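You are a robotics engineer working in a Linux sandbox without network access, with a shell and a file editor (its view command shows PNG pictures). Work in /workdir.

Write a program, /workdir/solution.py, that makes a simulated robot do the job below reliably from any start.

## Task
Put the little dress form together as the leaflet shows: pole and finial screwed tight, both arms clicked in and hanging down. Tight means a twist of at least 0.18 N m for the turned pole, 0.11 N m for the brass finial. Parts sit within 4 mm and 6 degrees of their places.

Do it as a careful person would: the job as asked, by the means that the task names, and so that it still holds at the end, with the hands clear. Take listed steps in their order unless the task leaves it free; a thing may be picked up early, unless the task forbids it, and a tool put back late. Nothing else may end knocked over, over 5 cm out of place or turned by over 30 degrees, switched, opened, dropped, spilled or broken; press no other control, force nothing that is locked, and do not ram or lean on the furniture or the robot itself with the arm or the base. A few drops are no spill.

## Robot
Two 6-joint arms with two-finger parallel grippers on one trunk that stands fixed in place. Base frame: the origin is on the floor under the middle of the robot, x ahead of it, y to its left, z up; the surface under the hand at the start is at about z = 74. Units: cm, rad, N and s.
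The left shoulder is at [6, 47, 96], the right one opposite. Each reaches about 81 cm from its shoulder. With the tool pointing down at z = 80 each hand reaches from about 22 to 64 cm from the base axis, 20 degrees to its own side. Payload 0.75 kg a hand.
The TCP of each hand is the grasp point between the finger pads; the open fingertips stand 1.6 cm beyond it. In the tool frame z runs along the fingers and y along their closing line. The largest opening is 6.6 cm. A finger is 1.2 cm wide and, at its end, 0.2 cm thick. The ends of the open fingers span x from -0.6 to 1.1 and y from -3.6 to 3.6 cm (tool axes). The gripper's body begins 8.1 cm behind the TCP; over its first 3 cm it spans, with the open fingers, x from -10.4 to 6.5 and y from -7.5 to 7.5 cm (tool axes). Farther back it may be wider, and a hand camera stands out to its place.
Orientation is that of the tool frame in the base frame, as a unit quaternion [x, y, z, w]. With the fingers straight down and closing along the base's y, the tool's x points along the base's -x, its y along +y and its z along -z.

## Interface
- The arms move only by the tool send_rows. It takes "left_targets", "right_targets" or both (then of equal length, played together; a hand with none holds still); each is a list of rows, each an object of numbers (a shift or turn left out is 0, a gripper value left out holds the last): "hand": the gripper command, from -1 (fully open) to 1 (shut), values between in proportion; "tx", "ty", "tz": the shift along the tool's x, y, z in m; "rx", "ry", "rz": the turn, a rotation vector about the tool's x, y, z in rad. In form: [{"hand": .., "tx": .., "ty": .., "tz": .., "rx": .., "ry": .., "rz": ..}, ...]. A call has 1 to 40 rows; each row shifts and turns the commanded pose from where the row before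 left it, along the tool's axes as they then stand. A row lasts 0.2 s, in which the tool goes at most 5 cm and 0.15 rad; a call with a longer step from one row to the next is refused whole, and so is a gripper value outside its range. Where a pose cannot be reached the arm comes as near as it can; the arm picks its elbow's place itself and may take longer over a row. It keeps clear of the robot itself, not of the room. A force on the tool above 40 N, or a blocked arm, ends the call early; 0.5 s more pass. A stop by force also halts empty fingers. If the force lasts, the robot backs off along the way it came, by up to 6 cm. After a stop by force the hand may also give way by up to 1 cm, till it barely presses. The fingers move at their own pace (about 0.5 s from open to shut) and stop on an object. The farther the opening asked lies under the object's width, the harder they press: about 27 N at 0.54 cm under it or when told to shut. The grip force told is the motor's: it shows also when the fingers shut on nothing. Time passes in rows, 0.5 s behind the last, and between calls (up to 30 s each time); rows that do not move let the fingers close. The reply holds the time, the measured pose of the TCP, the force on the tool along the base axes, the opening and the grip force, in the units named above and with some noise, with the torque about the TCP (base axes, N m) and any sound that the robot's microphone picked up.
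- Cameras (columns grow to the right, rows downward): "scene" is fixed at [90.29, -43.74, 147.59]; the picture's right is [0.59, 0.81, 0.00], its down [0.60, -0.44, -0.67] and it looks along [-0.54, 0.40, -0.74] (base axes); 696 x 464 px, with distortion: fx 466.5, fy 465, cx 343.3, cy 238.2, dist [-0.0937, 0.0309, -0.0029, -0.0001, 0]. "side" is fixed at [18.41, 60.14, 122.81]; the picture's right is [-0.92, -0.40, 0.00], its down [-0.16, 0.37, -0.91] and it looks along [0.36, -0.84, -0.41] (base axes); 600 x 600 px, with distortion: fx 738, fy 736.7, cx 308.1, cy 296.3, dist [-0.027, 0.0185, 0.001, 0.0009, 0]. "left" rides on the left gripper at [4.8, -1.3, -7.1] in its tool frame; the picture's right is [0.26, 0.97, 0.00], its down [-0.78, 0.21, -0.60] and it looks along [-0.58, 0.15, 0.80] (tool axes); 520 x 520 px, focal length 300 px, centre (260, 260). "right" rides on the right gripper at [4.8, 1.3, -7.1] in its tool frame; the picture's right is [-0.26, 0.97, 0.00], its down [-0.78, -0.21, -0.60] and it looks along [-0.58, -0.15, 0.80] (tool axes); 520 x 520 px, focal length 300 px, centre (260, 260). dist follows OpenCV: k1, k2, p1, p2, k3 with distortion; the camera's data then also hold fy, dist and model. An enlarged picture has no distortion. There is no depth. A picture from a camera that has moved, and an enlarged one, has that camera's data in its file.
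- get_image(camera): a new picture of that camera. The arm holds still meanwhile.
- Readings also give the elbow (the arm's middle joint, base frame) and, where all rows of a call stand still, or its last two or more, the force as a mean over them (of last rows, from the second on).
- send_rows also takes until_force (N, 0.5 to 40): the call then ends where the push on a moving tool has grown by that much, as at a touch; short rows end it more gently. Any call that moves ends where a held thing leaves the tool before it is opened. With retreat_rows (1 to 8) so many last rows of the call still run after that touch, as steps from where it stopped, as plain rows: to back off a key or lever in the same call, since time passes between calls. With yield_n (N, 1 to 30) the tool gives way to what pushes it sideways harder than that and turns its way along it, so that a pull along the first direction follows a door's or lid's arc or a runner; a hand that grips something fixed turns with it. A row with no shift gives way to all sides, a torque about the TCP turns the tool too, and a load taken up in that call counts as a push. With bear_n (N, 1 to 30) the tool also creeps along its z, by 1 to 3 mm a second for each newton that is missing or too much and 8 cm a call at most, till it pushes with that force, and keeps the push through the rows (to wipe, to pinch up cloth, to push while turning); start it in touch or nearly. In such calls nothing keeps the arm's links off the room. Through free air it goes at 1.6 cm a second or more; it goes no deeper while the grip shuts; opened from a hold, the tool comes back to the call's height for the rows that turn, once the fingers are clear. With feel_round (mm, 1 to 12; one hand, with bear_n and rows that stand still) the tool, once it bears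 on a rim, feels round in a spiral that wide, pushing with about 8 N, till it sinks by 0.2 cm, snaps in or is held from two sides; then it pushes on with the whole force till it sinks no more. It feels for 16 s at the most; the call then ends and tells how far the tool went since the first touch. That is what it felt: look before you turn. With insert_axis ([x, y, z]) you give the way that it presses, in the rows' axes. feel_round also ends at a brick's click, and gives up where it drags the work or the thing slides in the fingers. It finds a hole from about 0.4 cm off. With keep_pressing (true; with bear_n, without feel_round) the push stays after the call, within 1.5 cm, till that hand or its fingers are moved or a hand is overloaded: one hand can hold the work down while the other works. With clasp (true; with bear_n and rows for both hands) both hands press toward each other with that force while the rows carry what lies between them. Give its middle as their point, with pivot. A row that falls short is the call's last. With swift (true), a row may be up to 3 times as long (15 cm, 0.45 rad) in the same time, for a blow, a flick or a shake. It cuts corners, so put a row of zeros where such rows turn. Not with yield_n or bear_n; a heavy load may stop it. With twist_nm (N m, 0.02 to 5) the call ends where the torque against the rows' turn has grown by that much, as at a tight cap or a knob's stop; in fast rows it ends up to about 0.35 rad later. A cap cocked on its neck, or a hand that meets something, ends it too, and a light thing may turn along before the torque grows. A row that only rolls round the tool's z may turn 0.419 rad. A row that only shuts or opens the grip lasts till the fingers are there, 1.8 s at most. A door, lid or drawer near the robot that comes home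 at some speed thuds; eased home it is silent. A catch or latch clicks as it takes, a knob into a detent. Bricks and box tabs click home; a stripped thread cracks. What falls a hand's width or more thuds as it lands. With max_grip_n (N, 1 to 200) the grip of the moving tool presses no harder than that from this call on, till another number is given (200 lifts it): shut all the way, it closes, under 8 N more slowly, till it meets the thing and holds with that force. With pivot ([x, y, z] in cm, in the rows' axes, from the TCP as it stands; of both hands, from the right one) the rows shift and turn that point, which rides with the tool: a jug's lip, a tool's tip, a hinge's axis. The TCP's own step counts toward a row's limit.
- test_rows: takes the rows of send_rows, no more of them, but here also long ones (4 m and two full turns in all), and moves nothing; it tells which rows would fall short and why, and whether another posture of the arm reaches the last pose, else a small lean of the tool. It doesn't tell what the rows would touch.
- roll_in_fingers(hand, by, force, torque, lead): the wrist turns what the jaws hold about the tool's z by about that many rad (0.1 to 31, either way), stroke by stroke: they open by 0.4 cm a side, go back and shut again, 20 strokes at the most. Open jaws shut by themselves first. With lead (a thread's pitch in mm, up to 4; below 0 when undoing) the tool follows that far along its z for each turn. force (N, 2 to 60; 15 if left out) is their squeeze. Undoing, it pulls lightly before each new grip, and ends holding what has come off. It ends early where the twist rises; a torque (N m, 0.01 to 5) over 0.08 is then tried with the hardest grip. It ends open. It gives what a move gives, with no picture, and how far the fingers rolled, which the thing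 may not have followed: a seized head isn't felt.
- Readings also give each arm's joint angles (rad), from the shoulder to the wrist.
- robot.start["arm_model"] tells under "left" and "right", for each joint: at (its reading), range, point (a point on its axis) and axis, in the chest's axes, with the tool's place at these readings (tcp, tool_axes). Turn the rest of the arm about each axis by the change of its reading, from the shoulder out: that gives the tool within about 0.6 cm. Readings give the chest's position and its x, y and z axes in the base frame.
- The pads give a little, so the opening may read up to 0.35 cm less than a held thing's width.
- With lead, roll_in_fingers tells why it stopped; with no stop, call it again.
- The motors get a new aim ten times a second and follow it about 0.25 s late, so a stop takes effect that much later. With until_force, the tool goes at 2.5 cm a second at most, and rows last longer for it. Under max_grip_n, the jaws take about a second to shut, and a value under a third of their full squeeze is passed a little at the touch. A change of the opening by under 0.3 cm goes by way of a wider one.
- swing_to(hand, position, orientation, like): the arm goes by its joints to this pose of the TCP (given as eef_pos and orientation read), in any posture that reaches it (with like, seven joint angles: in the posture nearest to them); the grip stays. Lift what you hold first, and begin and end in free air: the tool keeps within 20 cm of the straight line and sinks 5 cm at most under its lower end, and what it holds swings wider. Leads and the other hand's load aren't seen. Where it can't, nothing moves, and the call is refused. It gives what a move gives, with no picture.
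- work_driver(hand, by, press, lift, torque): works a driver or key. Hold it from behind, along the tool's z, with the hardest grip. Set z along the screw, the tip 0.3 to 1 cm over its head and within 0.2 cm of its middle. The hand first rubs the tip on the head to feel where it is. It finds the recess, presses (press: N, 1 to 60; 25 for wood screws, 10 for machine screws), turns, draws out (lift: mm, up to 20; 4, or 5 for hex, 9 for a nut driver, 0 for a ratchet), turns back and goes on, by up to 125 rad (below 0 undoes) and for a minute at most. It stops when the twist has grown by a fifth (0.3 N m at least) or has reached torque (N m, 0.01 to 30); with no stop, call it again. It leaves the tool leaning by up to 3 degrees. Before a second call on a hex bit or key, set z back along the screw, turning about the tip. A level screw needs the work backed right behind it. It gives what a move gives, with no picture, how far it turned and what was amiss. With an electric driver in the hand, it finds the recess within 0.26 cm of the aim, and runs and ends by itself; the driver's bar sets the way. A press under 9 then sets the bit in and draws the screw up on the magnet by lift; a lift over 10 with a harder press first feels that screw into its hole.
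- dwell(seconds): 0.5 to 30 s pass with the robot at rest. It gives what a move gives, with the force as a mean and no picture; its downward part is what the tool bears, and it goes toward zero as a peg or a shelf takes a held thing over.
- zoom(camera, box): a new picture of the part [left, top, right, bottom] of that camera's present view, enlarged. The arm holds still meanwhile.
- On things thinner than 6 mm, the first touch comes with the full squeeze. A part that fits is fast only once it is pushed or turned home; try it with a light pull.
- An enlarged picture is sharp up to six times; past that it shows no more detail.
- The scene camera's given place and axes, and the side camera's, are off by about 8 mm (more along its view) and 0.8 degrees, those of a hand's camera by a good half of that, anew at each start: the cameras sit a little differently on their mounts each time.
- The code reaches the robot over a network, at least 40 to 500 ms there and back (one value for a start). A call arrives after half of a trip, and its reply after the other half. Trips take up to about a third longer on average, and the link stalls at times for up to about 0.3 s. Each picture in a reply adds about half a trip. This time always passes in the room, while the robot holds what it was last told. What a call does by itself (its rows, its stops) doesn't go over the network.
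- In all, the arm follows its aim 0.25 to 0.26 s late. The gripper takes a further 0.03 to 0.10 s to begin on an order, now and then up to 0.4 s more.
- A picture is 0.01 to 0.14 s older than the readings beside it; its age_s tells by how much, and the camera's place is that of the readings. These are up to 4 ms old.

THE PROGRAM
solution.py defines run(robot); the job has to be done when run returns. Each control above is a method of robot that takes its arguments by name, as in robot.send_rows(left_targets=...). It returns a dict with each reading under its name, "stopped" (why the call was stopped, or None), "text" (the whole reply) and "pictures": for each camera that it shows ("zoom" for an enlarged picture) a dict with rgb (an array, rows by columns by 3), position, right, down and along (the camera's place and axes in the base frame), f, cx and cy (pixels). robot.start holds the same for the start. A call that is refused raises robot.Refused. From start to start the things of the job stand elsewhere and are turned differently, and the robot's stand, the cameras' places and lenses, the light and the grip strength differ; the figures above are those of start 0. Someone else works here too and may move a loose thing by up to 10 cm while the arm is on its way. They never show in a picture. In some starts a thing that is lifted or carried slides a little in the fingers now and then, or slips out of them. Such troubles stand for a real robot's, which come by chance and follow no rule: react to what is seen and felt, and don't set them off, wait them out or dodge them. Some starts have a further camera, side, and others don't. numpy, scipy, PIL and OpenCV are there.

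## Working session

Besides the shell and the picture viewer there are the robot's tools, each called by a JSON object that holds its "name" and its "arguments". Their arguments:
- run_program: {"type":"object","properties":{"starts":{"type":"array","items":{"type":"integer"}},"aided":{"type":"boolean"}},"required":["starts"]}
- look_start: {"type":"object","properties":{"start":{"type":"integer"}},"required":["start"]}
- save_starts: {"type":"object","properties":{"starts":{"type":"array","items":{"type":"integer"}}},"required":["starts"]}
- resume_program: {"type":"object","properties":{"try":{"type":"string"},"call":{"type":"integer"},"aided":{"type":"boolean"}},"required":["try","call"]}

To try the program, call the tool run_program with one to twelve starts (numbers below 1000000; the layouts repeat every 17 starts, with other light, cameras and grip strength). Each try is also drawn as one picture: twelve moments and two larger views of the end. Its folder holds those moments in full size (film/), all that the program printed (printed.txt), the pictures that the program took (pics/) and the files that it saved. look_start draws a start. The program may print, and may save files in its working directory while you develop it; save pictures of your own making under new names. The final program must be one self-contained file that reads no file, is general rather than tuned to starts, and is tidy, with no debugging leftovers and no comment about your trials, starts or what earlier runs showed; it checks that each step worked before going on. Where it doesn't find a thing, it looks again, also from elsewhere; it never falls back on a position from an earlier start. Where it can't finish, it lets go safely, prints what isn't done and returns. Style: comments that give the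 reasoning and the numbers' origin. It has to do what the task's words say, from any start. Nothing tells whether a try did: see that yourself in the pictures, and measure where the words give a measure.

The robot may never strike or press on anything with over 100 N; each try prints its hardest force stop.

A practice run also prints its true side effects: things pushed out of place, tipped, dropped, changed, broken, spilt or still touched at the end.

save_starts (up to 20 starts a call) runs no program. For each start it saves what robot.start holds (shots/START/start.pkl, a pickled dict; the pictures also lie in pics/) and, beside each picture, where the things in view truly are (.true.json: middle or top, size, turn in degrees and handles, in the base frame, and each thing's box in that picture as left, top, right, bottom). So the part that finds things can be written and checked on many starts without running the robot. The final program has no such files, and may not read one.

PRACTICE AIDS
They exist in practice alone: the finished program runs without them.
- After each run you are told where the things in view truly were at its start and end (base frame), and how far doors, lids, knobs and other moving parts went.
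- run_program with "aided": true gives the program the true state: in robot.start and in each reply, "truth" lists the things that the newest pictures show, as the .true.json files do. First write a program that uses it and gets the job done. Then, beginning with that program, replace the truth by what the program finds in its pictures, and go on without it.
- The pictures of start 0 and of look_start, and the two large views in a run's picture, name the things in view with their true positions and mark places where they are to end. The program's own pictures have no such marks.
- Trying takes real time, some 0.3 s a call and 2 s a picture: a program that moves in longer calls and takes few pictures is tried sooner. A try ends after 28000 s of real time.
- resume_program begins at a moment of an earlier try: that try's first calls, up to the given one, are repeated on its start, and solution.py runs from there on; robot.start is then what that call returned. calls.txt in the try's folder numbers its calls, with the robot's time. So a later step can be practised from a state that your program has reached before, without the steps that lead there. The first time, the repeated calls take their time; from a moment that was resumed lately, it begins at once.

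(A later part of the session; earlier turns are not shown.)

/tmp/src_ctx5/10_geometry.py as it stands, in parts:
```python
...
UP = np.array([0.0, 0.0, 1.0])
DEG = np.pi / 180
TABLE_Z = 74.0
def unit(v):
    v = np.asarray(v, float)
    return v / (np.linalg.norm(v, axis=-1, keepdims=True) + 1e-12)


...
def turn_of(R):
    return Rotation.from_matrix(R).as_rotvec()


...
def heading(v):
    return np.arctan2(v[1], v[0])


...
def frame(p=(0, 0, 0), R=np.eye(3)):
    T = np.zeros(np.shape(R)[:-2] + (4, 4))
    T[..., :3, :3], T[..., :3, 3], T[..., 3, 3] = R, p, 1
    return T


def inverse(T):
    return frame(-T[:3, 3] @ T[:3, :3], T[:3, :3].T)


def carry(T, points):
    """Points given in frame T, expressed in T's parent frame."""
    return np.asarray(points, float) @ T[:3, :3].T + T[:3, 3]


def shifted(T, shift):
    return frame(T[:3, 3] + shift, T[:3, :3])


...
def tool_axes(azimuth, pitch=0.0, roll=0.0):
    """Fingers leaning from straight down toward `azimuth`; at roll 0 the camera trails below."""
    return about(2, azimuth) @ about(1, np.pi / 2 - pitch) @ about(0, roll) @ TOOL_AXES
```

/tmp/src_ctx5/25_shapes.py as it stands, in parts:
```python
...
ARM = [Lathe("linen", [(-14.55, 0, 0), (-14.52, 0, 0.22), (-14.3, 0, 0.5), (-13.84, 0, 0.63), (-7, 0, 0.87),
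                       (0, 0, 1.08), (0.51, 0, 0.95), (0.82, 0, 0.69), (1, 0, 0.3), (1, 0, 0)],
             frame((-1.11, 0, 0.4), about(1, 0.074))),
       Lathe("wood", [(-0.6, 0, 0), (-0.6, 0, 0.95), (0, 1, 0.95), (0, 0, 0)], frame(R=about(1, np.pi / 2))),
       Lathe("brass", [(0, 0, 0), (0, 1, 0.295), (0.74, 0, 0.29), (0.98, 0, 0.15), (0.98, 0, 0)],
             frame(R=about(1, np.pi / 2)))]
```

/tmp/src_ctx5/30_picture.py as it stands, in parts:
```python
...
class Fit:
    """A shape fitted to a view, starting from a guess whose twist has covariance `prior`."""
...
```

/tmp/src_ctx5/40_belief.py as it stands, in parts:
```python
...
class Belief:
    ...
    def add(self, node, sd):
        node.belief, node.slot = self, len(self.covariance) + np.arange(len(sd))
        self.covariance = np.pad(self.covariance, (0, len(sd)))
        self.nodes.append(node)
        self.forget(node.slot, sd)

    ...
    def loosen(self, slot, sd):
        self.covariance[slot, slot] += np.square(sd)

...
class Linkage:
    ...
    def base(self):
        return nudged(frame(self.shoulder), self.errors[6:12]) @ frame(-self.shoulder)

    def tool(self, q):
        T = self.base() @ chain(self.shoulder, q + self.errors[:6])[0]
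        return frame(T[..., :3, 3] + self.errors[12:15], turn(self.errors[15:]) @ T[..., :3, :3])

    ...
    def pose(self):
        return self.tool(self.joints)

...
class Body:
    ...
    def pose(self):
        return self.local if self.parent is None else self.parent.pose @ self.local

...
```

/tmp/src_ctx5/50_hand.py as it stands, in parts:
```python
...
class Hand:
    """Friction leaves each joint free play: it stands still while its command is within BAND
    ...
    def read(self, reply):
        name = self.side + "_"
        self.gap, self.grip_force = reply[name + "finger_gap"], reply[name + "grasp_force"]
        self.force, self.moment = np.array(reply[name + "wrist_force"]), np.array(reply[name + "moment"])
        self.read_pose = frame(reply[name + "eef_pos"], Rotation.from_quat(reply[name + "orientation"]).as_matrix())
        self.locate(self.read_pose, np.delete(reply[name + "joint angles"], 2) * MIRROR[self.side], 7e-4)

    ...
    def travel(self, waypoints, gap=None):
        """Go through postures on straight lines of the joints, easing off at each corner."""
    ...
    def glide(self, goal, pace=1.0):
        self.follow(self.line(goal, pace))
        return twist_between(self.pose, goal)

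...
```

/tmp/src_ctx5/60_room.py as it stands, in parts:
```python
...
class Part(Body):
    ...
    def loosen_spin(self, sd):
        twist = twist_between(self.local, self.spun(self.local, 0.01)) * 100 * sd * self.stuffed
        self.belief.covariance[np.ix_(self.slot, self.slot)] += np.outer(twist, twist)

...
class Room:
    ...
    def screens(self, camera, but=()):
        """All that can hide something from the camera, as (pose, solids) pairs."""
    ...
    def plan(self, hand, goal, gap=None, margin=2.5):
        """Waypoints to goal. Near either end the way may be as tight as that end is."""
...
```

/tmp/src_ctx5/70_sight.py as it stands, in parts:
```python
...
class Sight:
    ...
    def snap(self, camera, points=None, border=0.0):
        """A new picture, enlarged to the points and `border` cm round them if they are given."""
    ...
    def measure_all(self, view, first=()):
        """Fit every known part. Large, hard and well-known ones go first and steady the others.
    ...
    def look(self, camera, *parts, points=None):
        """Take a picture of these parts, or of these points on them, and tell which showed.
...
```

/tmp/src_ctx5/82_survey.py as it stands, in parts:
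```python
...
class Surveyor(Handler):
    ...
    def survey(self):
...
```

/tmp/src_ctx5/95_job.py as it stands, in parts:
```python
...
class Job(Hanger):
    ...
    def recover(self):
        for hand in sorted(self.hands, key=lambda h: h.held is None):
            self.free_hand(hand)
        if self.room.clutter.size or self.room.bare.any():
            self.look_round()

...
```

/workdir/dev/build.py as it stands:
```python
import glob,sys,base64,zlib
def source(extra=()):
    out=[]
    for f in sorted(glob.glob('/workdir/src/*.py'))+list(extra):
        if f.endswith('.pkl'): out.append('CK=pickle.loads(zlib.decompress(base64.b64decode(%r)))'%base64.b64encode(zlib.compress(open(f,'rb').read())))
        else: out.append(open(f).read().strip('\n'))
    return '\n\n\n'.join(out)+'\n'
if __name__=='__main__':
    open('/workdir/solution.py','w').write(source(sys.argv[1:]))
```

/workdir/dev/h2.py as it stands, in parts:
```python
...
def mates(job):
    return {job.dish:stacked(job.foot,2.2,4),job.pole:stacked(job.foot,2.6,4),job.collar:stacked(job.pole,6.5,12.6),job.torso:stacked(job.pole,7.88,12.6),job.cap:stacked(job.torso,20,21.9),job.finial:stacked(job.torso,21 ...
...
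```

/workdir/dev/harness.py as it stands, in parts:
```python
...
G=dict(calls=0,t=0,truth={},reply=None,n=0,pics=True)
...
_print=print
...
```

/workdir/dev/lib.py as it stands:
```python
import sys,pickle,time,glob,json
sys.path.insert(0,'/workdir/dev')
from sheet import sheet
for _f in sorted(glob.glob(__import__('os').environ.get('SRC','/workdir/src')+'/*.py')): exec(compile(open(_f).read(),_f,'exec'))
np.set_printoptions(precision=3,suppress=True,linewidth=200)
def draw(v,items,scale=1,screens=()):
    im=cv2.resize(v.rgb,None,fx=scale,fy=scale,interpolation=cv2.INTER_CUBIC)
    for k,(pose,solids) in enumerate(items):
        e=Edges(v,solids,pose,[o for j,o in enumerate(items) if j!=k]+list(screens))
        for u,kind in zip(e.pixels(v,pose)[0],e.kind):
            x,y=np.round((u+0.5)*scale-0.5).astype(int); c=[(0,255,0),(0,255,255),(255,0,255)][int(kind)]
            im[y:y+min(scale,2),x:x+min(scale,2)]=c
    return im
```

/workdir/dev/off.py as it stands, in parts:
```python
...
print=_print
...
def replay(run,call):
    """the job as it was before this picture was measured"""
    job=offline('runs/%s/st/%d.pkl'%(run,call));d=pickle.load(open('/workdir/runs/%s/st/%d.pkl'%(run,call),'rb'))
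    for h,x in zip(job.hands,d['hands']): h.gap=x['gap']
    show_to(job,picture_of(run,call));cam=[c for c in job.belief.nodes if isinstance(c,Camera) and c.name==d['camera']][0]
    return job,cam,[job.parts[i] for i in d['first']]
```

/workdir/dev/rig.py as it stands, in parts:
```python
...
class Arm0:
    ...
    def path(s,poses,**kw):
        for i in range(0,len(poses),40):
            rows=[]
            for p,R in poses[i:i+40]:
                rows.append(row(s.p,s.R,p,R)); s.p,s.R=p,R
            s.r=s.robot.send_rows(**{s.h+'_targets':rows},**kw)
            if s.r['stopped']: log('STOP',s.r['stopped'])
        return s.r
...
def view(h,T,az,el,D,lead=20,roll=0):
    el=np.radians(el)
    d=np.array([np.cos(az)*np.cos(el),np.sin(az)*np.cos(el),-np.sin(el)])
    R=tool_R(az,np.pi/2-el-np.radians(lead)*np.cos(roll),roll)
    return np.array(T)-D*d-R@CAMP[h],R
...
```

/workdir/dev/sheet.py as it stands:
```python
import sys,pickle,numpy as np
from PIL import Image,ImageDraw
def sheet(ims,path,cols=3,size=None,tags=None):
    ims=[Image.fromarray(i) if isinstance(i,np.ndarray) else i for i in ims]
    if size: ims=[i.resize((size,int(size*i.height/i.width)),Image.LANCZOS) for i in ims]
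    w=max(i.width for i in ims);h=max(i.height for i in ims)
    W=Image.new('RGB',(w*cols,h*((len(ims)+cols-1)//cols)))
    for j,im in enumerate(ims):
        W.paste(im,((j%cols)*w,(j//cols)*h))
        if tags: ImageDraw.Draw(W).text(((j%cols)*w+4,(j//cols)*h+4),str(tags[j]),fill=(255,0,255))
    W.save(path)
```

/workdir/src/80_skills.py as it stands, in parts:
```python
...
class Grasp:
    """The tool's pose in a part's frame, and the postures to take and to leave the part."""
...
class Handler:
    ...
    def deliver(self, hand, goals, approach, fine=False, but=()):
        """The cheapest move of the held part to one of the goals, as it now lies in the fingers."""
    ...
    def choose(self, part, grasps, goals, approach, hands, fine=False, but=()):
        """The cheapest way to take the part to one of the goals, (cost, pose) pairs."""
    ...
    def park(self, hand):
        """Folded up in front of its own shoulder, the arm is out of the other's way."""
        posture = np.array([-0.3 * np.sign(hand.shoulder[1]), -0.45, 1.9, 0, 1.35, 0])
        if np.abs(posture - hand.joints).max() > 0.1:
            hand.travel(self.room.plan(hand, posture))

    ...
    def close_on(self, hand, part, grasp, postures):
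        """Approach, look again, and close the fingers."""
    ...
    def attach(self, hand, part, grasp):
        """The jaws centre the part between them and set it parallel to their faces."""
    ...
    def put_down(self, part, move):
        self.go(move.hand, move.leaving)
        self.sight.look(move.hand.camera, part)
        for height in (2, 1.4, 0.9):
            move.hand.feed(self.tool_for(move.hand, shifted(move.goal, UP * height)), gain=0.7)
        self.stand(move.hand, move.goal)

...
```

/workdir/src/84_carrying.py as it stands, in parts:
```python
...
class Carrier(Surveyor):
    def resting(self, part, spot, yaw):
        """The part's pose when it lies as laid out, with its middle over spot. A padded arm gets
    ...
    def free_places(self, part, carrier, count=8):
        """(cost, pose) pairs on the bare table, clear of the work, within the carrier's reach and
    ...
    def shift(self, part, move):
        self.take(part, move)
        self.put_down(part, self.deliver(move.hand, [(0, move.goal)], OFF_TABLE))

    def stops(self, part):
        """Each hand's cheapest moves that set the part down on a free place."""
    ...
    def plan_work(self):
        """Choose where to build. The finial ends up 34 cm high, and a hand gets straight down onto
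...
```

View /tmp/s1.png

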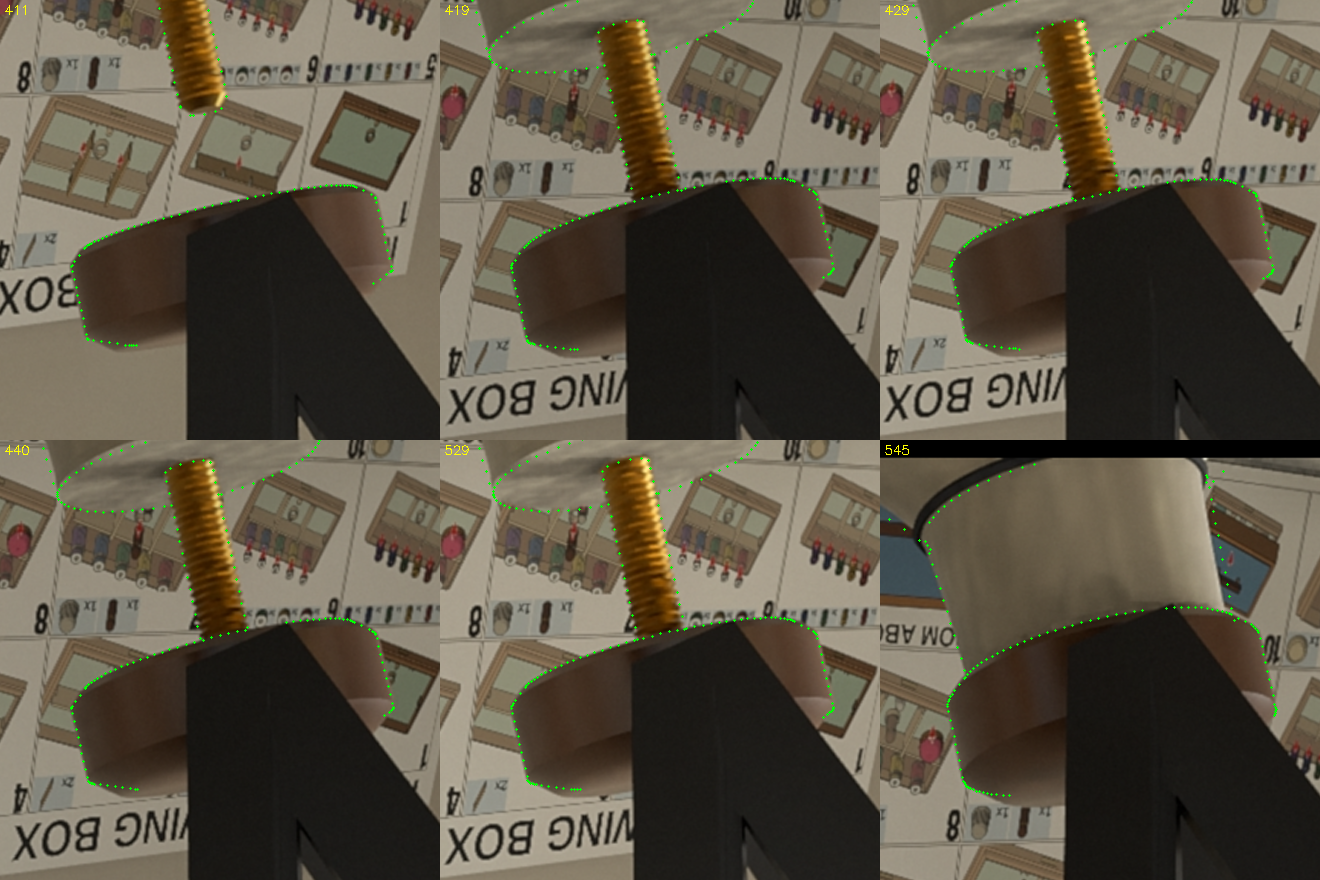

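View /tmp/s.png

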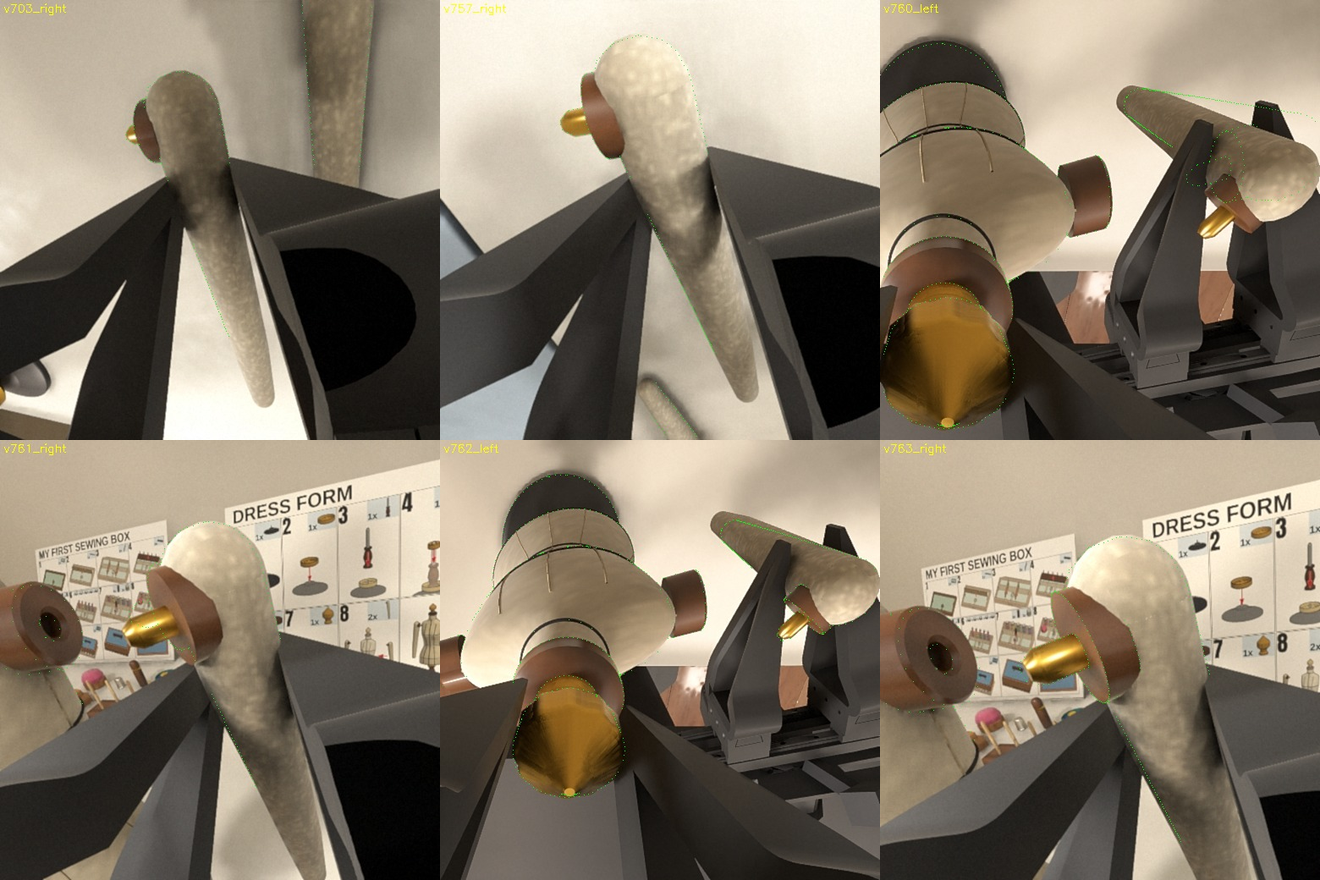

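```bash
cd /workdir && cat > /tmp/grips2.py <<'EOF'
exec(open('/workdir/dev/off.py').read())
def log(*a): pass
pts=[]
for run in sorted(glob.glob('/workdir/runs/03[69]_*')):
    run=run.split('/')[-1]
    calls=sorted(int(os.path.basename(x)[:-4]) for x in glob.glob('/workdir/runs/%s/st/*.pkl'%run));prev=None;out=''
    for k in calls:
        d=pickle.load(open('/workdir/runs/%s/st/%d.pkl'%(run,k),'rb'));h=d['hands'][1]
        if h['held'] is not None and h['held']>=7:
            nodes=[n for n in d['nodes']];idx=[i for i,n in enumerate(nodes) if n and n[1]==2 and n[2] is not None]
            L=nodes[idx[0]][0];T=L@ARM[0].pose;o,ax=T[:3,3],T[:3,2];s=-o[0]/ax[0];p=o+s*ax
            cur=(h['gap'],np.arcsin(L[2,0])/DEG,p[2],s)
            if prev is not None and s>-4:
                pts.append(cur)
                if last is None or abs(cur[1]-last[1])>4 or abs(cur[0]-last[0])>.06: out+=' %d:%.2f/%.0f/%.2f'%(k,*cur[:3]);last=cur
            if prev is None: last=None;out+=' ||'
            prev=cur
        else: prev=None
    _print(run,out)
pts=np.array(pts)
for a in range(-60,30,5):
    m=(pts[:,1]>=a)&(pts[:,1]<a+5)
    if m.any(): _print(a,m.sum(),np.percentile(pts[m,0],[10,50,90]).round(2),pts[m,2].mean().round(2))
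EOF
OMP_NUM_THREADS=1 python3 /tmp/grips2.py
cat > /tmp/pecks.py <<'EOF'
import sys,glob
for d in sys.argv[1:]:
  for f in sorted(glob.glob('/workdir/runs/%s*/log.txt'%d)):
    out='';last=None
    for l in open(f):
        if '>> insert' in l: out+=' |';last=None
        if '>> confirm' in l: last='c'
        if 'standing_out' in l and 'padded' not in l and last!='c':
            w=l.split()
            if last!=w[4]: out+=' '+w[4];last=w[4]
            out+=' %s/%s'%(w[5],w[7])
    print(f.split('/')[-2][4:],out.replace('0.','.'))
EOF
python3 /tmp/pecks.py 036 039
```

```text
036_start34  || 524:1.77/-2/0.95 || 581:1.62/2/1.02 582:1.62/8/0.60 || 634:1.77/3/0.95
036_start36  || 660:1.76/1/0.92 || 714:1.76/-1/0.95
036_start38  || 565:1.55/-17/0.61 566:1.55/-22/0.58 || 618:1.78/-0/0.89 || 672:1.59/-21/0.64 || 722:1.55/-30/0.52 || 774:1.78/1/0.83
036_start39  || || 604:1.76/3/0.96 609:1.76/-1/0.75 || 657:1.58/-4/0.92 667:1.58/-15/0.91 || 713:1.76/0/0.80
036_start43  || ||
039_start52  || 565:1.57/-16/0.61 || 645:1.57/-26/0.48 || 796:1.55/-16/0.59 797:1.55/-24/0.41 || 942:1.78/1/0.84 || 996:1.78/-1/0.86
039_start54  || 588:1.60/-17/0.67 || 642:1.56/-26/0.60
039_start57  || || 709:1.74/17/1.00 || 760:1.59/2/0.80 763:1.59/-36/0.16
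039_start58  || 588:1.56/-25/0.71 || 762:1.56/-4/0.89 763:1.56/4/0.60 851:1.56/8/0.63 || || 934:1.79/1/0.84 || 988:1.60/-19/0.59 996:1.56/-23/0.39
039_start62  || 731:1.79/-3/0.97 || 788:1.79/2/0.90 789:1.79/-2/0.84
-40 1 [1.59 1.59 1.59] 0.16
-35 1 [1.55 1.55 1.55] 0.52
-30 122 [1.56 1.56 1.57] 0.49
-25 76 [1.55 1.55 1.56] 0.44
-20 17 [1.55 1.57 1.6 ] 0.55
-15 1 [1.58 1.58 1.58] 0.91
-10 11 [1.77 1.79 1.79] 0.83
-5 72 [1.76 1.78 1.79] 0.83
0 46 [1.56 1.76 1.78] 0.68
5 18 [1.56 1.56 1.58] 0.53
15 1 [1.74 1.74 1.74] 1.0
start34  | dish .90/.09 -.01/.06 | pole .63/.05 .41/.02 | collar 5.28/.14 -.07/.11 | torso 3.91/.14 -.07/.07 | cap 1.89/.05 1.05/.14 .03/.24 | finial .52/.12 .50/.09
start36  | dish .86/.12 .01/.12 | pole .40/.08 .39/.08 | collar 5.30/.04 -.03/.09 | torso 3.92/.04 .08/.26 | cap 1.09/.09 -.02/.39 | finial .46/.03 .47/.04
start38  | dish 1.06/.04 .02/.02 | pole 1.21/.03 .72/.05 .37/.05 | collar 5.39/.05 -.04/.04 | torso 3.91/.02 .07/.09 | cap 1.88/.14 1.12/.02 .02/.17 | finial .50/.07 .49/.10
start39  | dish .93/.06 -.01/.02 | pole .59/.01 .43/.05 | collar 5.74/.10 -.08/.05 | torso 3.76/.14 -.02/.11 | cap 1.20/.08 .01/.15 | finial .45/.06 .43/.11
start43  | dish .90/.08 -.01/.05 | pole 1.35/.16 1.33/.14 1.33/.19 .46/.09 .38/.08 | collar 5.36/.05 -.07/.09
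start52  | dish 1.08/.08 -.00/.11 | pole .56/.04 .40/.02 | collar 5.32/.06 .00/.18 | torso 3.92/.04 -.01/.16 | cap .84/.14 -.02/.40 | finial .50/.08 .50/.13
start54  | dish .94/.06 .02/.04 | pole .63/.04 .38/.01 | collar 5.16/.07 -.08/.08 | torso 4.87/.23 3.96/.17 -.05/.22 | cap 1.14/.02 -.01/.37 | finial .50/.20 .49/.17
start57  | dish 1.01/.07 -.01/.07 | pole .54/.05 .37/.03 | collar 5.31/.05 -.08/.10 | torso 3.92/.07 .01/.08 | cap 1.14/.06 -.00/.18 | finial .50/.07 .51/.11
start58  | dish .95/.10 .02/.15 | pole .51/.02 .40/.21 | collar 5.30/.08 -.00/.05 | torso 3.87/.02 .01/.09 | cap 1.87/.18 1.00/.03 .03/.07 | finial .47/.07 .47/.08
start62  | dish .93/.06 .03/.11 | pole 1.45/.15 .73/.13 .45/.14 | collar 5.31/.02 -.09/.10 | torso 4.05/.03 .01/.04 | cap 1.90/.05 1.92/.01 1.93/.15 1.93/.05 1.95/.06 1.94/.09 | cap 1.88/.16 .98/.19 -.01/.29 | finial .42/.10 .42/.11
```

```bash
cd /workdir && cat > /tmp/bias.py <<'EOF'
exec(open('/workdir/dev/off.py').read())
def log(*a): pass
import collections
res=collections.defaultdict(list)
for f in sorted(glob.glob('/workdir/runs/03[69]_*/log.txt')):
    run=f.split('/')[-2];L=open(f).read().split('\n');last=None
    for l in L:
        if '>> standing_out' in l and 'padded' not in l: last=l
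        if '>> let_go' in l and last and int(l.split()[0])-int(last.split()[0])<3:
            c=int(last.split()[0]);last=None
            job,cam,first=replay(run,c);view=job.sight.snap(cam);job.sight.measure_all(view,first)
            part=first[0];mate=job.mates[part]
            off=part.pose[:3,3]-(mate.base.pose@mate.seat)[:3,3];los=unit((part.pose[:3,3]-cam.pose[:3,3])*[1,1,0])
            # free fits: distance ratio
            out=[]
            for p in first:
                fit=Fit(view,p.solids,p.pose,np.diag([.3,.3,.3,.01,.01,.01])**2,job.room.screens(cam,[p]));out.append(fit.twist[:3]@unit(p.pose[:3,3]-view.eye))
            res[part.name].append((off@los,off@np.cross(UP,los),np.linalg.norm(part.pose[:3,3]-cam.pose[:3,3]),*out))
for k,v in res.items():
    v=np.array(v);_print(k);_print(v.T.round(2))
EOF
OMP_NUM_THREADS=1 python3 /tmp/bias.py; cat src/30_picture.py
```

```text
pin dish
[[-0.01 -0.09 -0.01  0.01  0.02 -0.1  -0.02  0.03 -0.14 -0.07]
 [-0.06 -0.07 -0.01 -0.02  0.05 -0.06 -0.04 -0.06  0.06 -0.09]
 [26.56 26.1  26.35 34.02 26.35 34.67 26.39 34.2  26.19 34.49]
 [-0.04 -0.04  0.   -0.04 -0.08 -0.08 -0.07 -0.07 -0.02 -0.05]
 [-0.    0.01  0.01 -0.02 -0.   -0.05 -0.01 -0.01  0.   -0.02]]
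turned pole
[[-0.02  0.08 -0.05 -0.04 -0.    0.02  0.    0.02  0.21 -0.13]
 [ 0.01 -0.    0.01 -0.02 -0.02 -0.01  0.01  0.02 -0.03  0.02]
 [34.02 20.22 26.11 34.34 26.04 34.37 25.98 34.51 20.5  34.22]
 [-0.07  0.06 -0.03 -0.21 -0.1  -0.11 -0.02 -0.17  0.15 -0.1 ]
 [ 0.04 -0.05 -0.04 -0.   -0.19  0.01  0.06 -0.03 -0.03 -0.03]]
brass collar
[[-0.08  0.06 -0.01 -0.02  0.08 -0.16  0.03 -0.07 -0.04 -0.1 ]
 [ 0.08 -0.06  0.04 -0.05 -0.02  0.09 -0.08  0.06 -0.02 -0.01]
 [23.17 22.08 21.7  22.08 21.61 22.99 22.   23.14 21.54 28.89]
 [-0.05  0.21  0.23  0.18  0.12 -0.02  0.21 -0.01  0.17 -0.1 ]
 [-0.49 -0.28 -0.34 -0.28 -0.15  0.02 -0.42  0.1  -0.24  0.11]]
linen torso
[[ 0.07  0.04  0.07  0.11  0.09  0.21  0.08 -0.08 -0.02]
 [ 0.02 -0.25 -0.06  0.02 -0.13 -0.06 -0.01 -0.04  0.04]
 [22.4  21.97 21.91 22.   21.98 22.   21.92 21.29 21.95]
 [-0.07  0.03  0.04 -0.16 -0.07 -0.17 -0.05 -0.02 -0.05]
 [ 0.1  -0.12 -0.03  0.06 -0.06 -0.09  0.11 -0.12 -0.01]]
neck cap
[[-0.23 -0.13 -0.01 -0.14 -0.23  0.11 -0.16 -0.01 -0.29]
 [-0.05 -0.37 -0.17 -0.06 -0.33 -0.35 -0.08 -0.07 -0.03]
 [20.17 20.08 20.07 20.   19.95 20.57 19.94 20.35 19.98]
 [-0.06  0.01  0.   -0.09 -0.07  0.1  -0.06 -0.01 -0.01]
 [ 0.08  0.06  0.07  0.11  0.03  0.12  0.11  0.12  0.12]]
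brass finial
[[-0.08 -0.04 -0.1   0.11 -0.12 -0.16 -0.1  -0.07  0.07]
 [-0.   -0.02  0.01 -0.02 -0.01 -0.   -0.02 -0.04 -0.08]
 [19.81 19.63 19.83 19.97 19.73 19.97 20.07 19.85 19.47]
 [ 0.09 -0.12 -0.02 -0.07  0.02 -0.05 -0.15 -0.1  -0.03]
 [ 0.1   0.05  0.05  0.11  0.17  0.13  0.21  0.14 -0.01]]
# ---------------------------------------------------------------------------------------------
# Pictures: fitting a known shape to the edges in one picture
# ---------------------------------------------------------------------------------------------
def camera_pose(picture):
    u, _, vt = np.linalg.svd(np.c_[picture["right"], picture["down"], picture["along"]])
    return frame(picture["position"], u @ vt)


class View:
    """A picture without distortion and the best present guess at its camera's pose."""

    def __init__(self, picture):
        self.rgb = np.ascontiguousarray(picture["rgb"])
        self.pose = camera_pose(picture)
        self.focal = float(picture["f"])
        self.centre = np.array([picture["cx"], picture["cy"]]) - 0.5  # pixel centres count from 0
        if picture.get("dist") is not None:
            given, wanted = (np.array([[self.focal, 0, self.centre[0]], [0, fy, self.centre[1]], [0, 0, 1]])
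                             for fy in (picture["fy"], self.focal))
            self.rgb = cv2.undistort(self.rgb, given, np.array(picture["dist"], float), None, wanted)
        self.size = np.array(self.rgb.shape[1::-1])
        # The root evens out the grain between dark and bright areas.
        self.tone = np.sqrt(cv2.GaussianBlur(self.rgb.astype(np.float32), (0, 0), 0.7) + 4)
        self.slope = [cv2.Sobel(self.tone, cv2.CV_32F, i, 1 - i, scale=1 / 8) for i in (1, 0)]
        self.grain = max(float(np.median(np.linalg.norm(self.slope[0][::4, ::4], axis=2))), 0.04)

    @property
    def eye(self):
        return self.pose[:3, 3]

    def project(self, points):
        local = (np.asarray(points, float) - self.eye) @ self.pose[:3, :3]
        return local[..., :2] / np.maximum(local[..., 2:], 1e-3) * self.focal + self.centre

    def ray(self, pixel):
        return unit(self.pose[:3, :3] @ np.r_[(pixel - self.centre) / self.focal, 1])

    def on_plane(self, pixel, z):
        ray = self.ray(pixel)
        return self.eye + ray * (z - self.eye[2]) / min(ray[2], -1e-3)

    def shows(self, points, screens=()):
        pixel = self.project(points)
        seen = ((pixel > 3) & (pixel < self.size - 4)).all(1)
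        seen[seen] = ~hidden(points[seen], self.eye, screens)
        return seen

    def pixel_rates(self, points, origin):
        """How the points' pixels move with a twist about origin: shape (n, 2, 6)."""
        R = self.pose[:3, :3]
        local = (points - self.eye) @ R
        by_shift = (R.T[:2] - (local[:, :2] / local[:, 2:])[..., None] * R[:, 2]) \
            * (self.focal / local[:, 2])[:, None, None]
        return np.concatenate([by_shift, np.cross((points - origin)[:, None], by_shift)], 2)

    def edge_maps(self, scale=1.0, window=np.s_[:, :]):
        """For each of eight directions of the normal, how clearly an edge runs near each pixel."""
        gx, gy = (g[window] for g in self.slope)
        xx, xy, yy = (gx * gx).sum(2), (gx * gy).sum(2), (gy * gy).sum(2)
        for c, s, _ in map(level, np.arange(8) * np.pi / 8):
            across = c * c * xx + 2 * c * s * xy + s * s * yy
            power = np.maximum(across - 3 * (xx + yy - across), 0)
            support = cv2.dilate((power / (power + (4 * self.grain) ** 2)).astype(np.float32), np.ones((3, 3)))
            support = cv2.resize(support, None, fx=scale, fy=scale, interpolation=cv2.INTER_AREA)
            yield cv2.GaussianBlur(support, (0, 0), 0.8)

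    def edge_strength(self, pixel, normal, kind, reach, tape_px):
        """Strength of an edge (or of a dark line) in half-pixel steps along each normal."""
        steps = np.arange(-reach, reach + 0.1, 0.5)
        tangent = normal[:, ::-1] * [-1, 1]

        def sample(image, rows=slice(None), offset=0.0):
            line = pixel[rows, None] + normal[rows, None] * (steps + offset)[:, None]
            return sum(cv2.remap(image, (line + d * tangent[rows, None]).astype(np.float32), None,
                                 cv2.INTER_LINEAR, borderMode=cv2.BORDER_REPLICATE) for d in (-1.5, 0, 1.5)) / 3

        gx, gy = sample(self.slope[0]), sample(self.slope[1])
        across, along = (((gx * d[:, :1, None] + gy * d[:, 1:, None]) ** 2).sum(2) for d in (normal, tangent))
        strength = np.sqrt(np.maximum(across - 3 * along, 0))
        tape = kind == TAPE
        if tape.any():
            one, middle, other = (sample(self.tone, tape, d).sum(2) for d in (-tape_px, 0, tape_px))
            strength[tape] = np.maximum(np.minimum(one, other) - middle, 0) / 4
        return steps, strength


class Edges:
    """The edges that a shape at `pose` would show in a view; without screens, also beyond its rim."""

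    def __init__(self, view, solids, pose, screens, spacing=5):
        distance = np.linalg.norm(pose[:3, 3] - view.eye)
        self.px_per_cm = view.focal / distance
        eye = carry(inverse(pose), view.eye)
        gap = max(spacing / self.px_per_cm, 0.08)
        found = [solid.edges(eye, gap) for solid in solids]
        points, tangent, kind = map(np.concatenate, zip(*found))
        stuffed = np.repeat([solid.colour == "linen" for solid in solids], [len(f[0]) for f in found])
        own = ~hidden(points, eye, [(np.eye(4), solids)])
        seen = own.copy()
        if screens is not None:
            seen[own] = view.shows(carry(pose, points[own]), screens)
        self.share = seen.sum() / max(own.sum(), 1)
        self.points, self.tangent, self.kind = points[seen], tangent[seen], kind[seen]
        # The shapes are good to about 0.12 mm, stuffed ones to 0.4 mm. Such an error runs on
        # along an edge for 1 and 2.5 cm, so the points there share it.
        self.blur = np.where(stuffed[seen], 0.04, 0.012) * view.focal / np.linalg.norm(self.points - eye, axis=1)
        self.shared_variance = self.blur ** 2 * np.maximum(np.where(stuffed[seen], 2.5, 1) / gap, 1)

    def pixels(self, view, pose):
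        pixel = view.project(carry(pose, self.points))
        tangent = unit(view.project(carry(pose, self.points + 0.01 * self.tangent)) - pixel)
        return pixel, tangent[:, ::-1] * [1, -1]

    def peaks(self, view, pose, reach):
        """Pixels, normals, and for each the offsets and weights of the edges found nearby."""
        pixel, normal = self.pixels(view, pose)
        steps, s = view.edge_strength(pixel, normal, self.kind, reach, max(2.0, 0.12 * self.px_per_cm))
        a, b, c = s[:, :-2], s[:, 1:-1], s[:, 2:]
        peak = (b > a) & (b >= c)
        offset = steps[1:-1] + peak * 0.25 * (a - c) / np.minimum(a - 2 * b + c, -1e-6)
        # Clear of the grain counts most; among clear edges the stronger one is preferred.
        weight = peak * b ** 4 / (b ** 4 + (2.2 * view.grain) ** 4) * (0.5 + 0.5 * b / (b + 0.5))
        return pixel, normal, offset, weight


def direction_of(normal):
    return np.rint(np.arctan2(normal[:, 1], normal[:, 0]) / np.pi * 8).astype(int) % 8


def nearest_edge(offset, weight, now, width):
    """Soft choice among the edges near each point: their mean offset and the trust in it."""
    pull = weight * np.exp(-0.5 * ((offset - now[:, None]) / width[:, None]) ** 2)
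    total = pull.sum(1)
    return (pull * offset).sum(1) / (total + 1e-9), total / (total + 0.15)


def best_shift(view, pixel, normal, kind, spread):
    """The shift in the picture, within the 2x2 covariance `spread`, that lays most edges."""
    reach = min(3.2 * np.sqrt(np.linalg.eigvalsh(spread)[-1]), 200)
    scale = min(1.0, 30 / reach)
    n = int(reach * scale) + 1
    low, high = np.floor(pixel.min(0) - reach - 4).astype(int), np.ceil(pixel.max(0) + reach + 4).astype(int)
    low, high = np.maximum(low, 0), np.minimum(high, view.size)
    direction = direction_of(normal)
    cells = np.rint((pixel - low + 0.5) * scale - 0.5).astype(int) + 2
    votes = np.zeros((2 * n + 1, 2 * n + 1))
    for d, support in enumerate(view.edge_maps(scale, np.s_[low[1]:high[1], low[0]:high[0]])):
        support = np.pad(support, n + 2)
        for x, y in cells[direction == d]:
            votes += support[y:y + 2 * n + 1, x:x + 2 * n + 1]
    shifts = np.stack(np.meshgrid(np.arange(-n, n + 1), np.arange(-n, n + 1)), -1) / scale
    unlikely = ((shifts @ np.linalg.inv(spread + np.eye(2))) * shifts).sum(-1)
    return shifts.reshape(-1, 2)[np.argmax(votes / len(kind) - 0.006 * unlikely)], 1 / scale


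class Fit:
    """A shape fitted to a view, starting from a guess whose twist has covariance `prior`."""
    PIXEL_SD = 1.0  # neighbouring edge points share their errors, so each counts for little

    def __init__(self, view, solids, guess, prior, screens):
        self.pose, self.support, self.share, self.count = guess, 0.0, 0.0, 0
        edges = Edges(view, solids, guess, screens)
        self.share = edges.share
        if len(edges.points) < 10:
            return
        stiffness = np.linalg.inv(prior + 1e-10 * np.eye(6))
        rates = view.pixel_rates(carry(guess, edges.points), guess[:3, 3])
        mean = rates.mean(0)
        spread = mean @ prior @ mean.T
        width = np.sqrt(np.einsum("nij,jk,nik->", rates, prior, rates) / len(rates))
        if width > 3:
            shift, cell = best_shift(view, *edges.pixels(view, guess), edges.kind, spread)
            gain = prior @ mean.T @ np.linalg.inv(spread + 0.25 * np.eye(2))
            self.pose = nudged(guess, gain @ shift)
            left = prior - gain @ mean @ prior
            width = max(1.5 * cell, np.sqrt(np.einsum("nij,jk,nik->", rates, left, rates) / len(rates)))
        widths = np.geomspace(np.clip(width, 1.5, 9), 0.8, 4 if width < 3 else 7)
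        for step, width in enumerate(widths):
            if step in (0, 3) and np.abs(self.pose - guess).max() > 0.03:
                edges = Edges(view, solids, self.pose, screens)
                if len(edges.points) < 10:
                    return
            wide = np.hypot(width, edges.blur)
            pixel, normal, offset, weight = edges.peaks(view, self.pose, np.ceil(2.5 * wide.max() + 1))
            rates = view.pixel_rates(carry(self.pose, edges.points), self.pose[:3, 3])
            J = np.einsum("ni,nij->nj", normal, rates)
            so_far, move = twist_between(guess, self.pose), np.zeros(6)
            for _ in range(3):
                target, trust = nearest_edge(offset, weight, J @ move, wide)
                weighted = J.T * trust / (max(width, self.PIXEL_SD) ** 2 + edges.shared_variance)
                self.information = weighted @ J
                self.evidence = weighted @ (target + J @ so_far)
                move = np.linalg.solve(self.information + stiffness, self.evidence) - so_far
            self.pose = nudged(self.pose, move)
        self.twist = so_far + move
        self.surprise = self.twist @ stiffness @ self.twist
        self.edges, self.share, self.count = edges, edges.share, len(trust)
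        self.support = float(nearest_edge(offset, weight, J @ move, np.hypot(0.85, edges.blur))[1].mean() / 0.85)
```

```bash
cd /workdir && awk '$1>=760 && $1<=852' runs/039_start58/log.txt | grep -v "_left\|_right" | cut -c1-150;  OMP_NUM_THREADS=1 python3 dev/crop.py 039_start58 772 778 793 808 823 838 | grep -v "^v"
```

```text
761  r follow47 42.33 8.83 97.68 F -1 -2 0.6 q [ 1.19  0.76  1.37 -2.08  0.89 -0.88]
763 >> plug left right 
764  r follow6 42.46 9.65 96.51 F 2 5 -1.2
765  r feed 42.05 9.91 97.08 F -0 -0 -3.7
768  r feed 41.92 10.31 97.18 F 2 4 -3.3
769  r feed 41.92 10.49 97.61 F -2 -3 0.8
770  r feed 41.90 10.60 97.76 F -2 -6 1.5
773  r feed 41.86 10.70 97.89 F -2 -6 0.2
774  r feed 41.72 10.90 97.71 F -2 -7 1.5
775  r feed 41.56 11.06 97.68 F -0 -6 -0.2
776  r feed 41.51 11.23 97.61 F -2 -6 1.7
778 >> standing_out padded arm  0.79 aside 0.26 cpu 0.0
779  r follow6 42.47 9.62 96.81 F 1 3 -1.6
780  r feed 41.97 10.12 97.13 F 0 -1 -2.7
783  r feed 42.01 10.36 97.81 F -2 -5 1.1
784  r feed 41.85 10.48 97.90 F -2 -5 1.0
785  r feed 41.83 10.66 97.57 F -2 -3 0.2
788  r feed 41.79 10.74 97.64 F -2 -5 1.3
789  r feed 41.68 10.85 97.64 F -1 -6 2.2
790  r feed 41.59 11.09 97.50 F -3 -6 0.6
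791  r feed 41.50 11.22 97.61 F -2 -5 1.2
793 >> standing_out padded arm  0.81 aside 0.30 cpu 0.0
794  r follow6 42.31 9.69 96.84 F 1 3 -1.7
795  r feed 42.02 10.17 97.41 F -2 -1 -1.8
798  r feed 42.02 10.40 97.24 F 2 6 -2.6
799  r feed 41.92 10.42 97.45 F -2 -4 0.0
800  r feed 41.88 10.61 97.88 F -2 -7 1.0
803  r feed 41.81 10.65 97.90 F -1 -5 1.1
804  r feed 41.70 10.79 97.72 F -3 -6 0.7
805  r feed 41.63 10.97 97.64 F -2 -6 0.9
806  r feed 41.44 11.18 97.55 F -2 -7 1.4
808 >> standing_out padded arm  0.82 aside 0.23 cpu 0.0
809  r follow6 42.53 9.61 96.74 F 1 1 -3.0
810  r feed 41.93 10.26 97.29 F 1 -2 -1.6
813  r feed 41.83 10.33 97.96 F -1 -7 1.7
814  r feed 41.97 10.44 97.64 F -2 -7 1.1
815  r feed 41.74 10.71 97.55 F -2 -7 1.6
818  r feed 41.63 10.92 97.30 F 1 4 -1.3
819  r feed 41.48 11.04 97.40 F -2 -6 1.3
820  r feed 41.48 11.19 97.41 F -2 -6 1.2
821  r feed 41.51 11.32 97.31 F -1 -7 1.5
823 >> standing_out padded arm  0.76 aside 0.02 cpu 0.0
824  r follow6 42.31 9.82 96.74 F 0 2 -0.8
825  r feed 42.15 10.09 97.26 F -0 -3 -1.5
828  r feed 42.02 10.36 97.77 F -2 -6 0.7
829  r feed 41.87 10.47 97.75 F -2 -6 1.5
830  r feed 41.83 10.63 97.56 F -2 -5 1.1
833  r feed 41.65 10.89 96.98 F 2 6 -3.6
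834  r feed 41.60 11.01 97.06 F -2 -5 -0.9
835  r feed 41.52 11.19 97.39 F -2 -5 1.1
836  r feed 41.43 11.34 97.51 F -2 -7 1.5
838 >> standing_out padded arm  0.70 aside 0.21 cpu 0.0
839  r feed 41.59 11.40 97.55 F -3 -8 1.6
840  r feed 41.75 11.45 97.52 F -2 -9 0.9
840 >> press left right 
847 TEXT send_rows stopped in row 2 (right hand): the arm was blocked; the commanded pose is now the measured one [('stops so far', 4), ('stopped in r
848  r follow7 42.41 9.78 96.74 F 0 1 -1.2
849  r feed 42.02 10.09 97.29 F -1 -1 -1.5
851 PRINT Step 8, the first padded arm: send_rows was refused: row 1 steps farther than a row can; nothing moved. ['hang', 'plug', 'feed', 'feed', 'se
851 >> recover
851 >> free_hand right
772 right [-1.49  0.03  0.39] [-0.2 -0.2  1.5]
778 right [-0.79 -0.    0.26] [ 0.  -0.  -0.7]
793 right [-0.81  0.02  0.3 ] [-0.4 -0.1  0.4]
808 right [-0.82  0.06  0.22] [-0.5 -0.2 -1. ]
823 right [-0.76 -0.01  0.02] [-0.3 -0.2  0.1]
838 right [-0.7   0.04  0.21] [-0.1  0.  -0.2]
```

View /tmp/s.png

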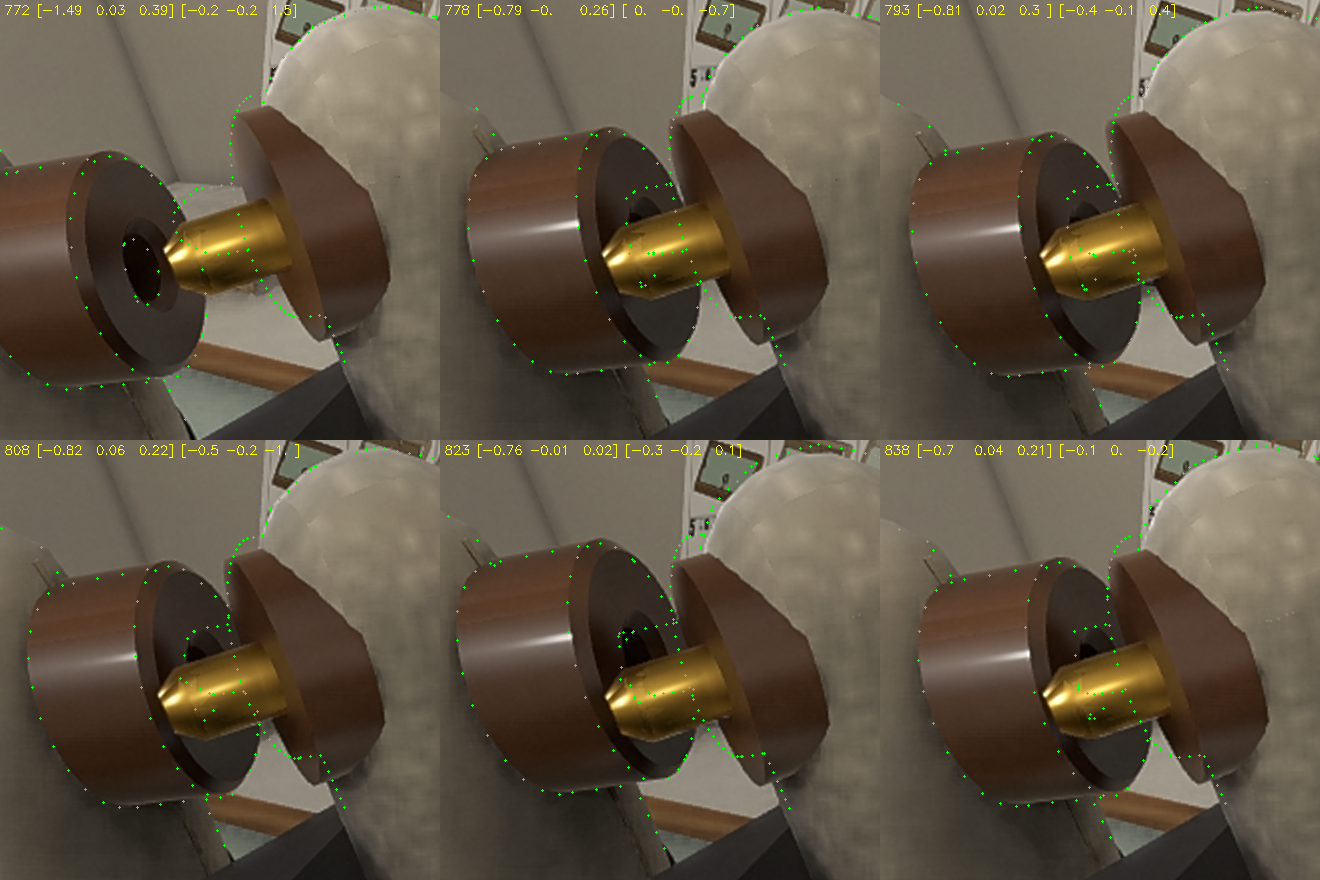

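```bash
cd /workdir && cat > dev/e8.py <<'EOF'
def state(job,arm):
    T=arm.local@ARM[0].pose;o,ax=T[:3,3],T[:3,2];s=-o[0]/ax[0];p=o+s*ax
    return 'gap %.2f F %.0f along %.2f depth %.2f roll %.0f'%(job.right.gap,job.right.grip_force,s,p[2],np.arcsin(arm.local[2,0])/DEG)
_grip=Hand.grip
def grip(s,gap,force=200): return _grip(s,gap,G.get('force',200) if gap==0 else force)
Hand.grip=grip
def main(robot):
    job=G['job']=Job(robot);G['pics']=True;G['cap']=1500
    job.survey();job.plan_work();h=job.right;job.park(job.left)
    arm=min(job.arms,key=lambda a:np.linalg.norm(a.centre-h.shoulder))
    places=job.free_places(arm,h);move=min(job.stops(arm),key=lambda m:m.cost+5*(m.hand is not h));job.shift(arm,move)
    trials=[(0,1.25,200,-3),(0,.85,200,-3),(.52,1.3,200,-3),(0,1.25,12,-3),(0,.85,12,-3),(0,1.05,200,-3),(.35,1.2,200,-3),(0,1.25,200,-3),(0,.85,200,-3),(0,1.0,200,-2.3),(0,1.0,200,-4),(.2,1.1,200,-3),(0,.85,12,-3),(0,1.25,200,-3),(.52,1.3,200,-3),(0,.85,200,-3),(0,1.1,20,-3),(0,1.1,200,-3)]
    for lean,depth,force,along in trials:
        try:
            P=arm.pose@ARM[0].pose;roll=np.arcsin(arm.pose[2,0]);best=None
            for az in heading(P[2,:3])+np.add.outer([0,np.pi],[lean,-lean]).ravel():
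                R=tool_axes(az,-90*DEG);tool=P@frame(UP*along-R[:,2]*depth,R)
                if tool[2,2]<-.5 and (best is None or tool[:3,2]@arm.pose[:3,0]>best[:3,2]@arm.pose[:3,0]): best=tool
            g=Grasp(inverse(arm.pose)@best,1.7,0);g.gap=2.8 if lean>.3 else 3.6
            move=job.choose(arm,[g],[(0,arm.pose)],3,[h])
            if move is None: log('TRIAL none',lean,depth);continue
            G['force']=force;job.close_on(h,arm,g,move.taking);G['force']=200
            h.taken_from=arm.pose;job.attach(h,arm,g);out='rest roll %.0f | '%(roll/DEG)+state(job,arm)
            h.glide(shifted(h.pose,UP*4));arm.loosen_spin(.3);job.sight.look(h.camera,arm);out+=' | '+state(job,arm)
            q=h.joints;up=np.r_[q[0],.3,1.6,0,.3,q[5]]
            h.travel(job.room.plan(h,np.r_[q[0],.2,1.6,0,1.0,q[5]]));h.travel([np.r_[q[0],.2,1.6,-1.5,1.3,-1.0],np.r_[q[0],.2,1.6,0,1.0,q[5]]])
            arm.loosen_spin(.4);job.belief.loosen(arm.slot,[.2,.03,.2,.02,.03,.02]);job.sight.look(h.camera,arm);out+=' | '+state(job,arm)
            log('TRIAL lean %.2f depth %.2f force %d along %.1f: '%(lean,depth,force,along)+out)
            spot=np.r_[carry(h.taken_from,arm.middle)[:2],TABLE_Z]
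            goals=[(abs(turn_of(p[:3,:3]@h.taken_from[:3,:3].T)[2]),p) for p in [job.resting(arm,spot,y) for y in np.arange(72)*5*DEG]]
            job.put_down(arm,job.deliver(h,sorted(goals,key=lambda g:g[0])[:3],3))
        except Trouble as e:
            G['force']=200;log('TRIAL trouble',lean,depth,e);job.recover()
EOF
python3 dev/build.py dev/harness.py dev/e8.py
```

```text
(no output)
```

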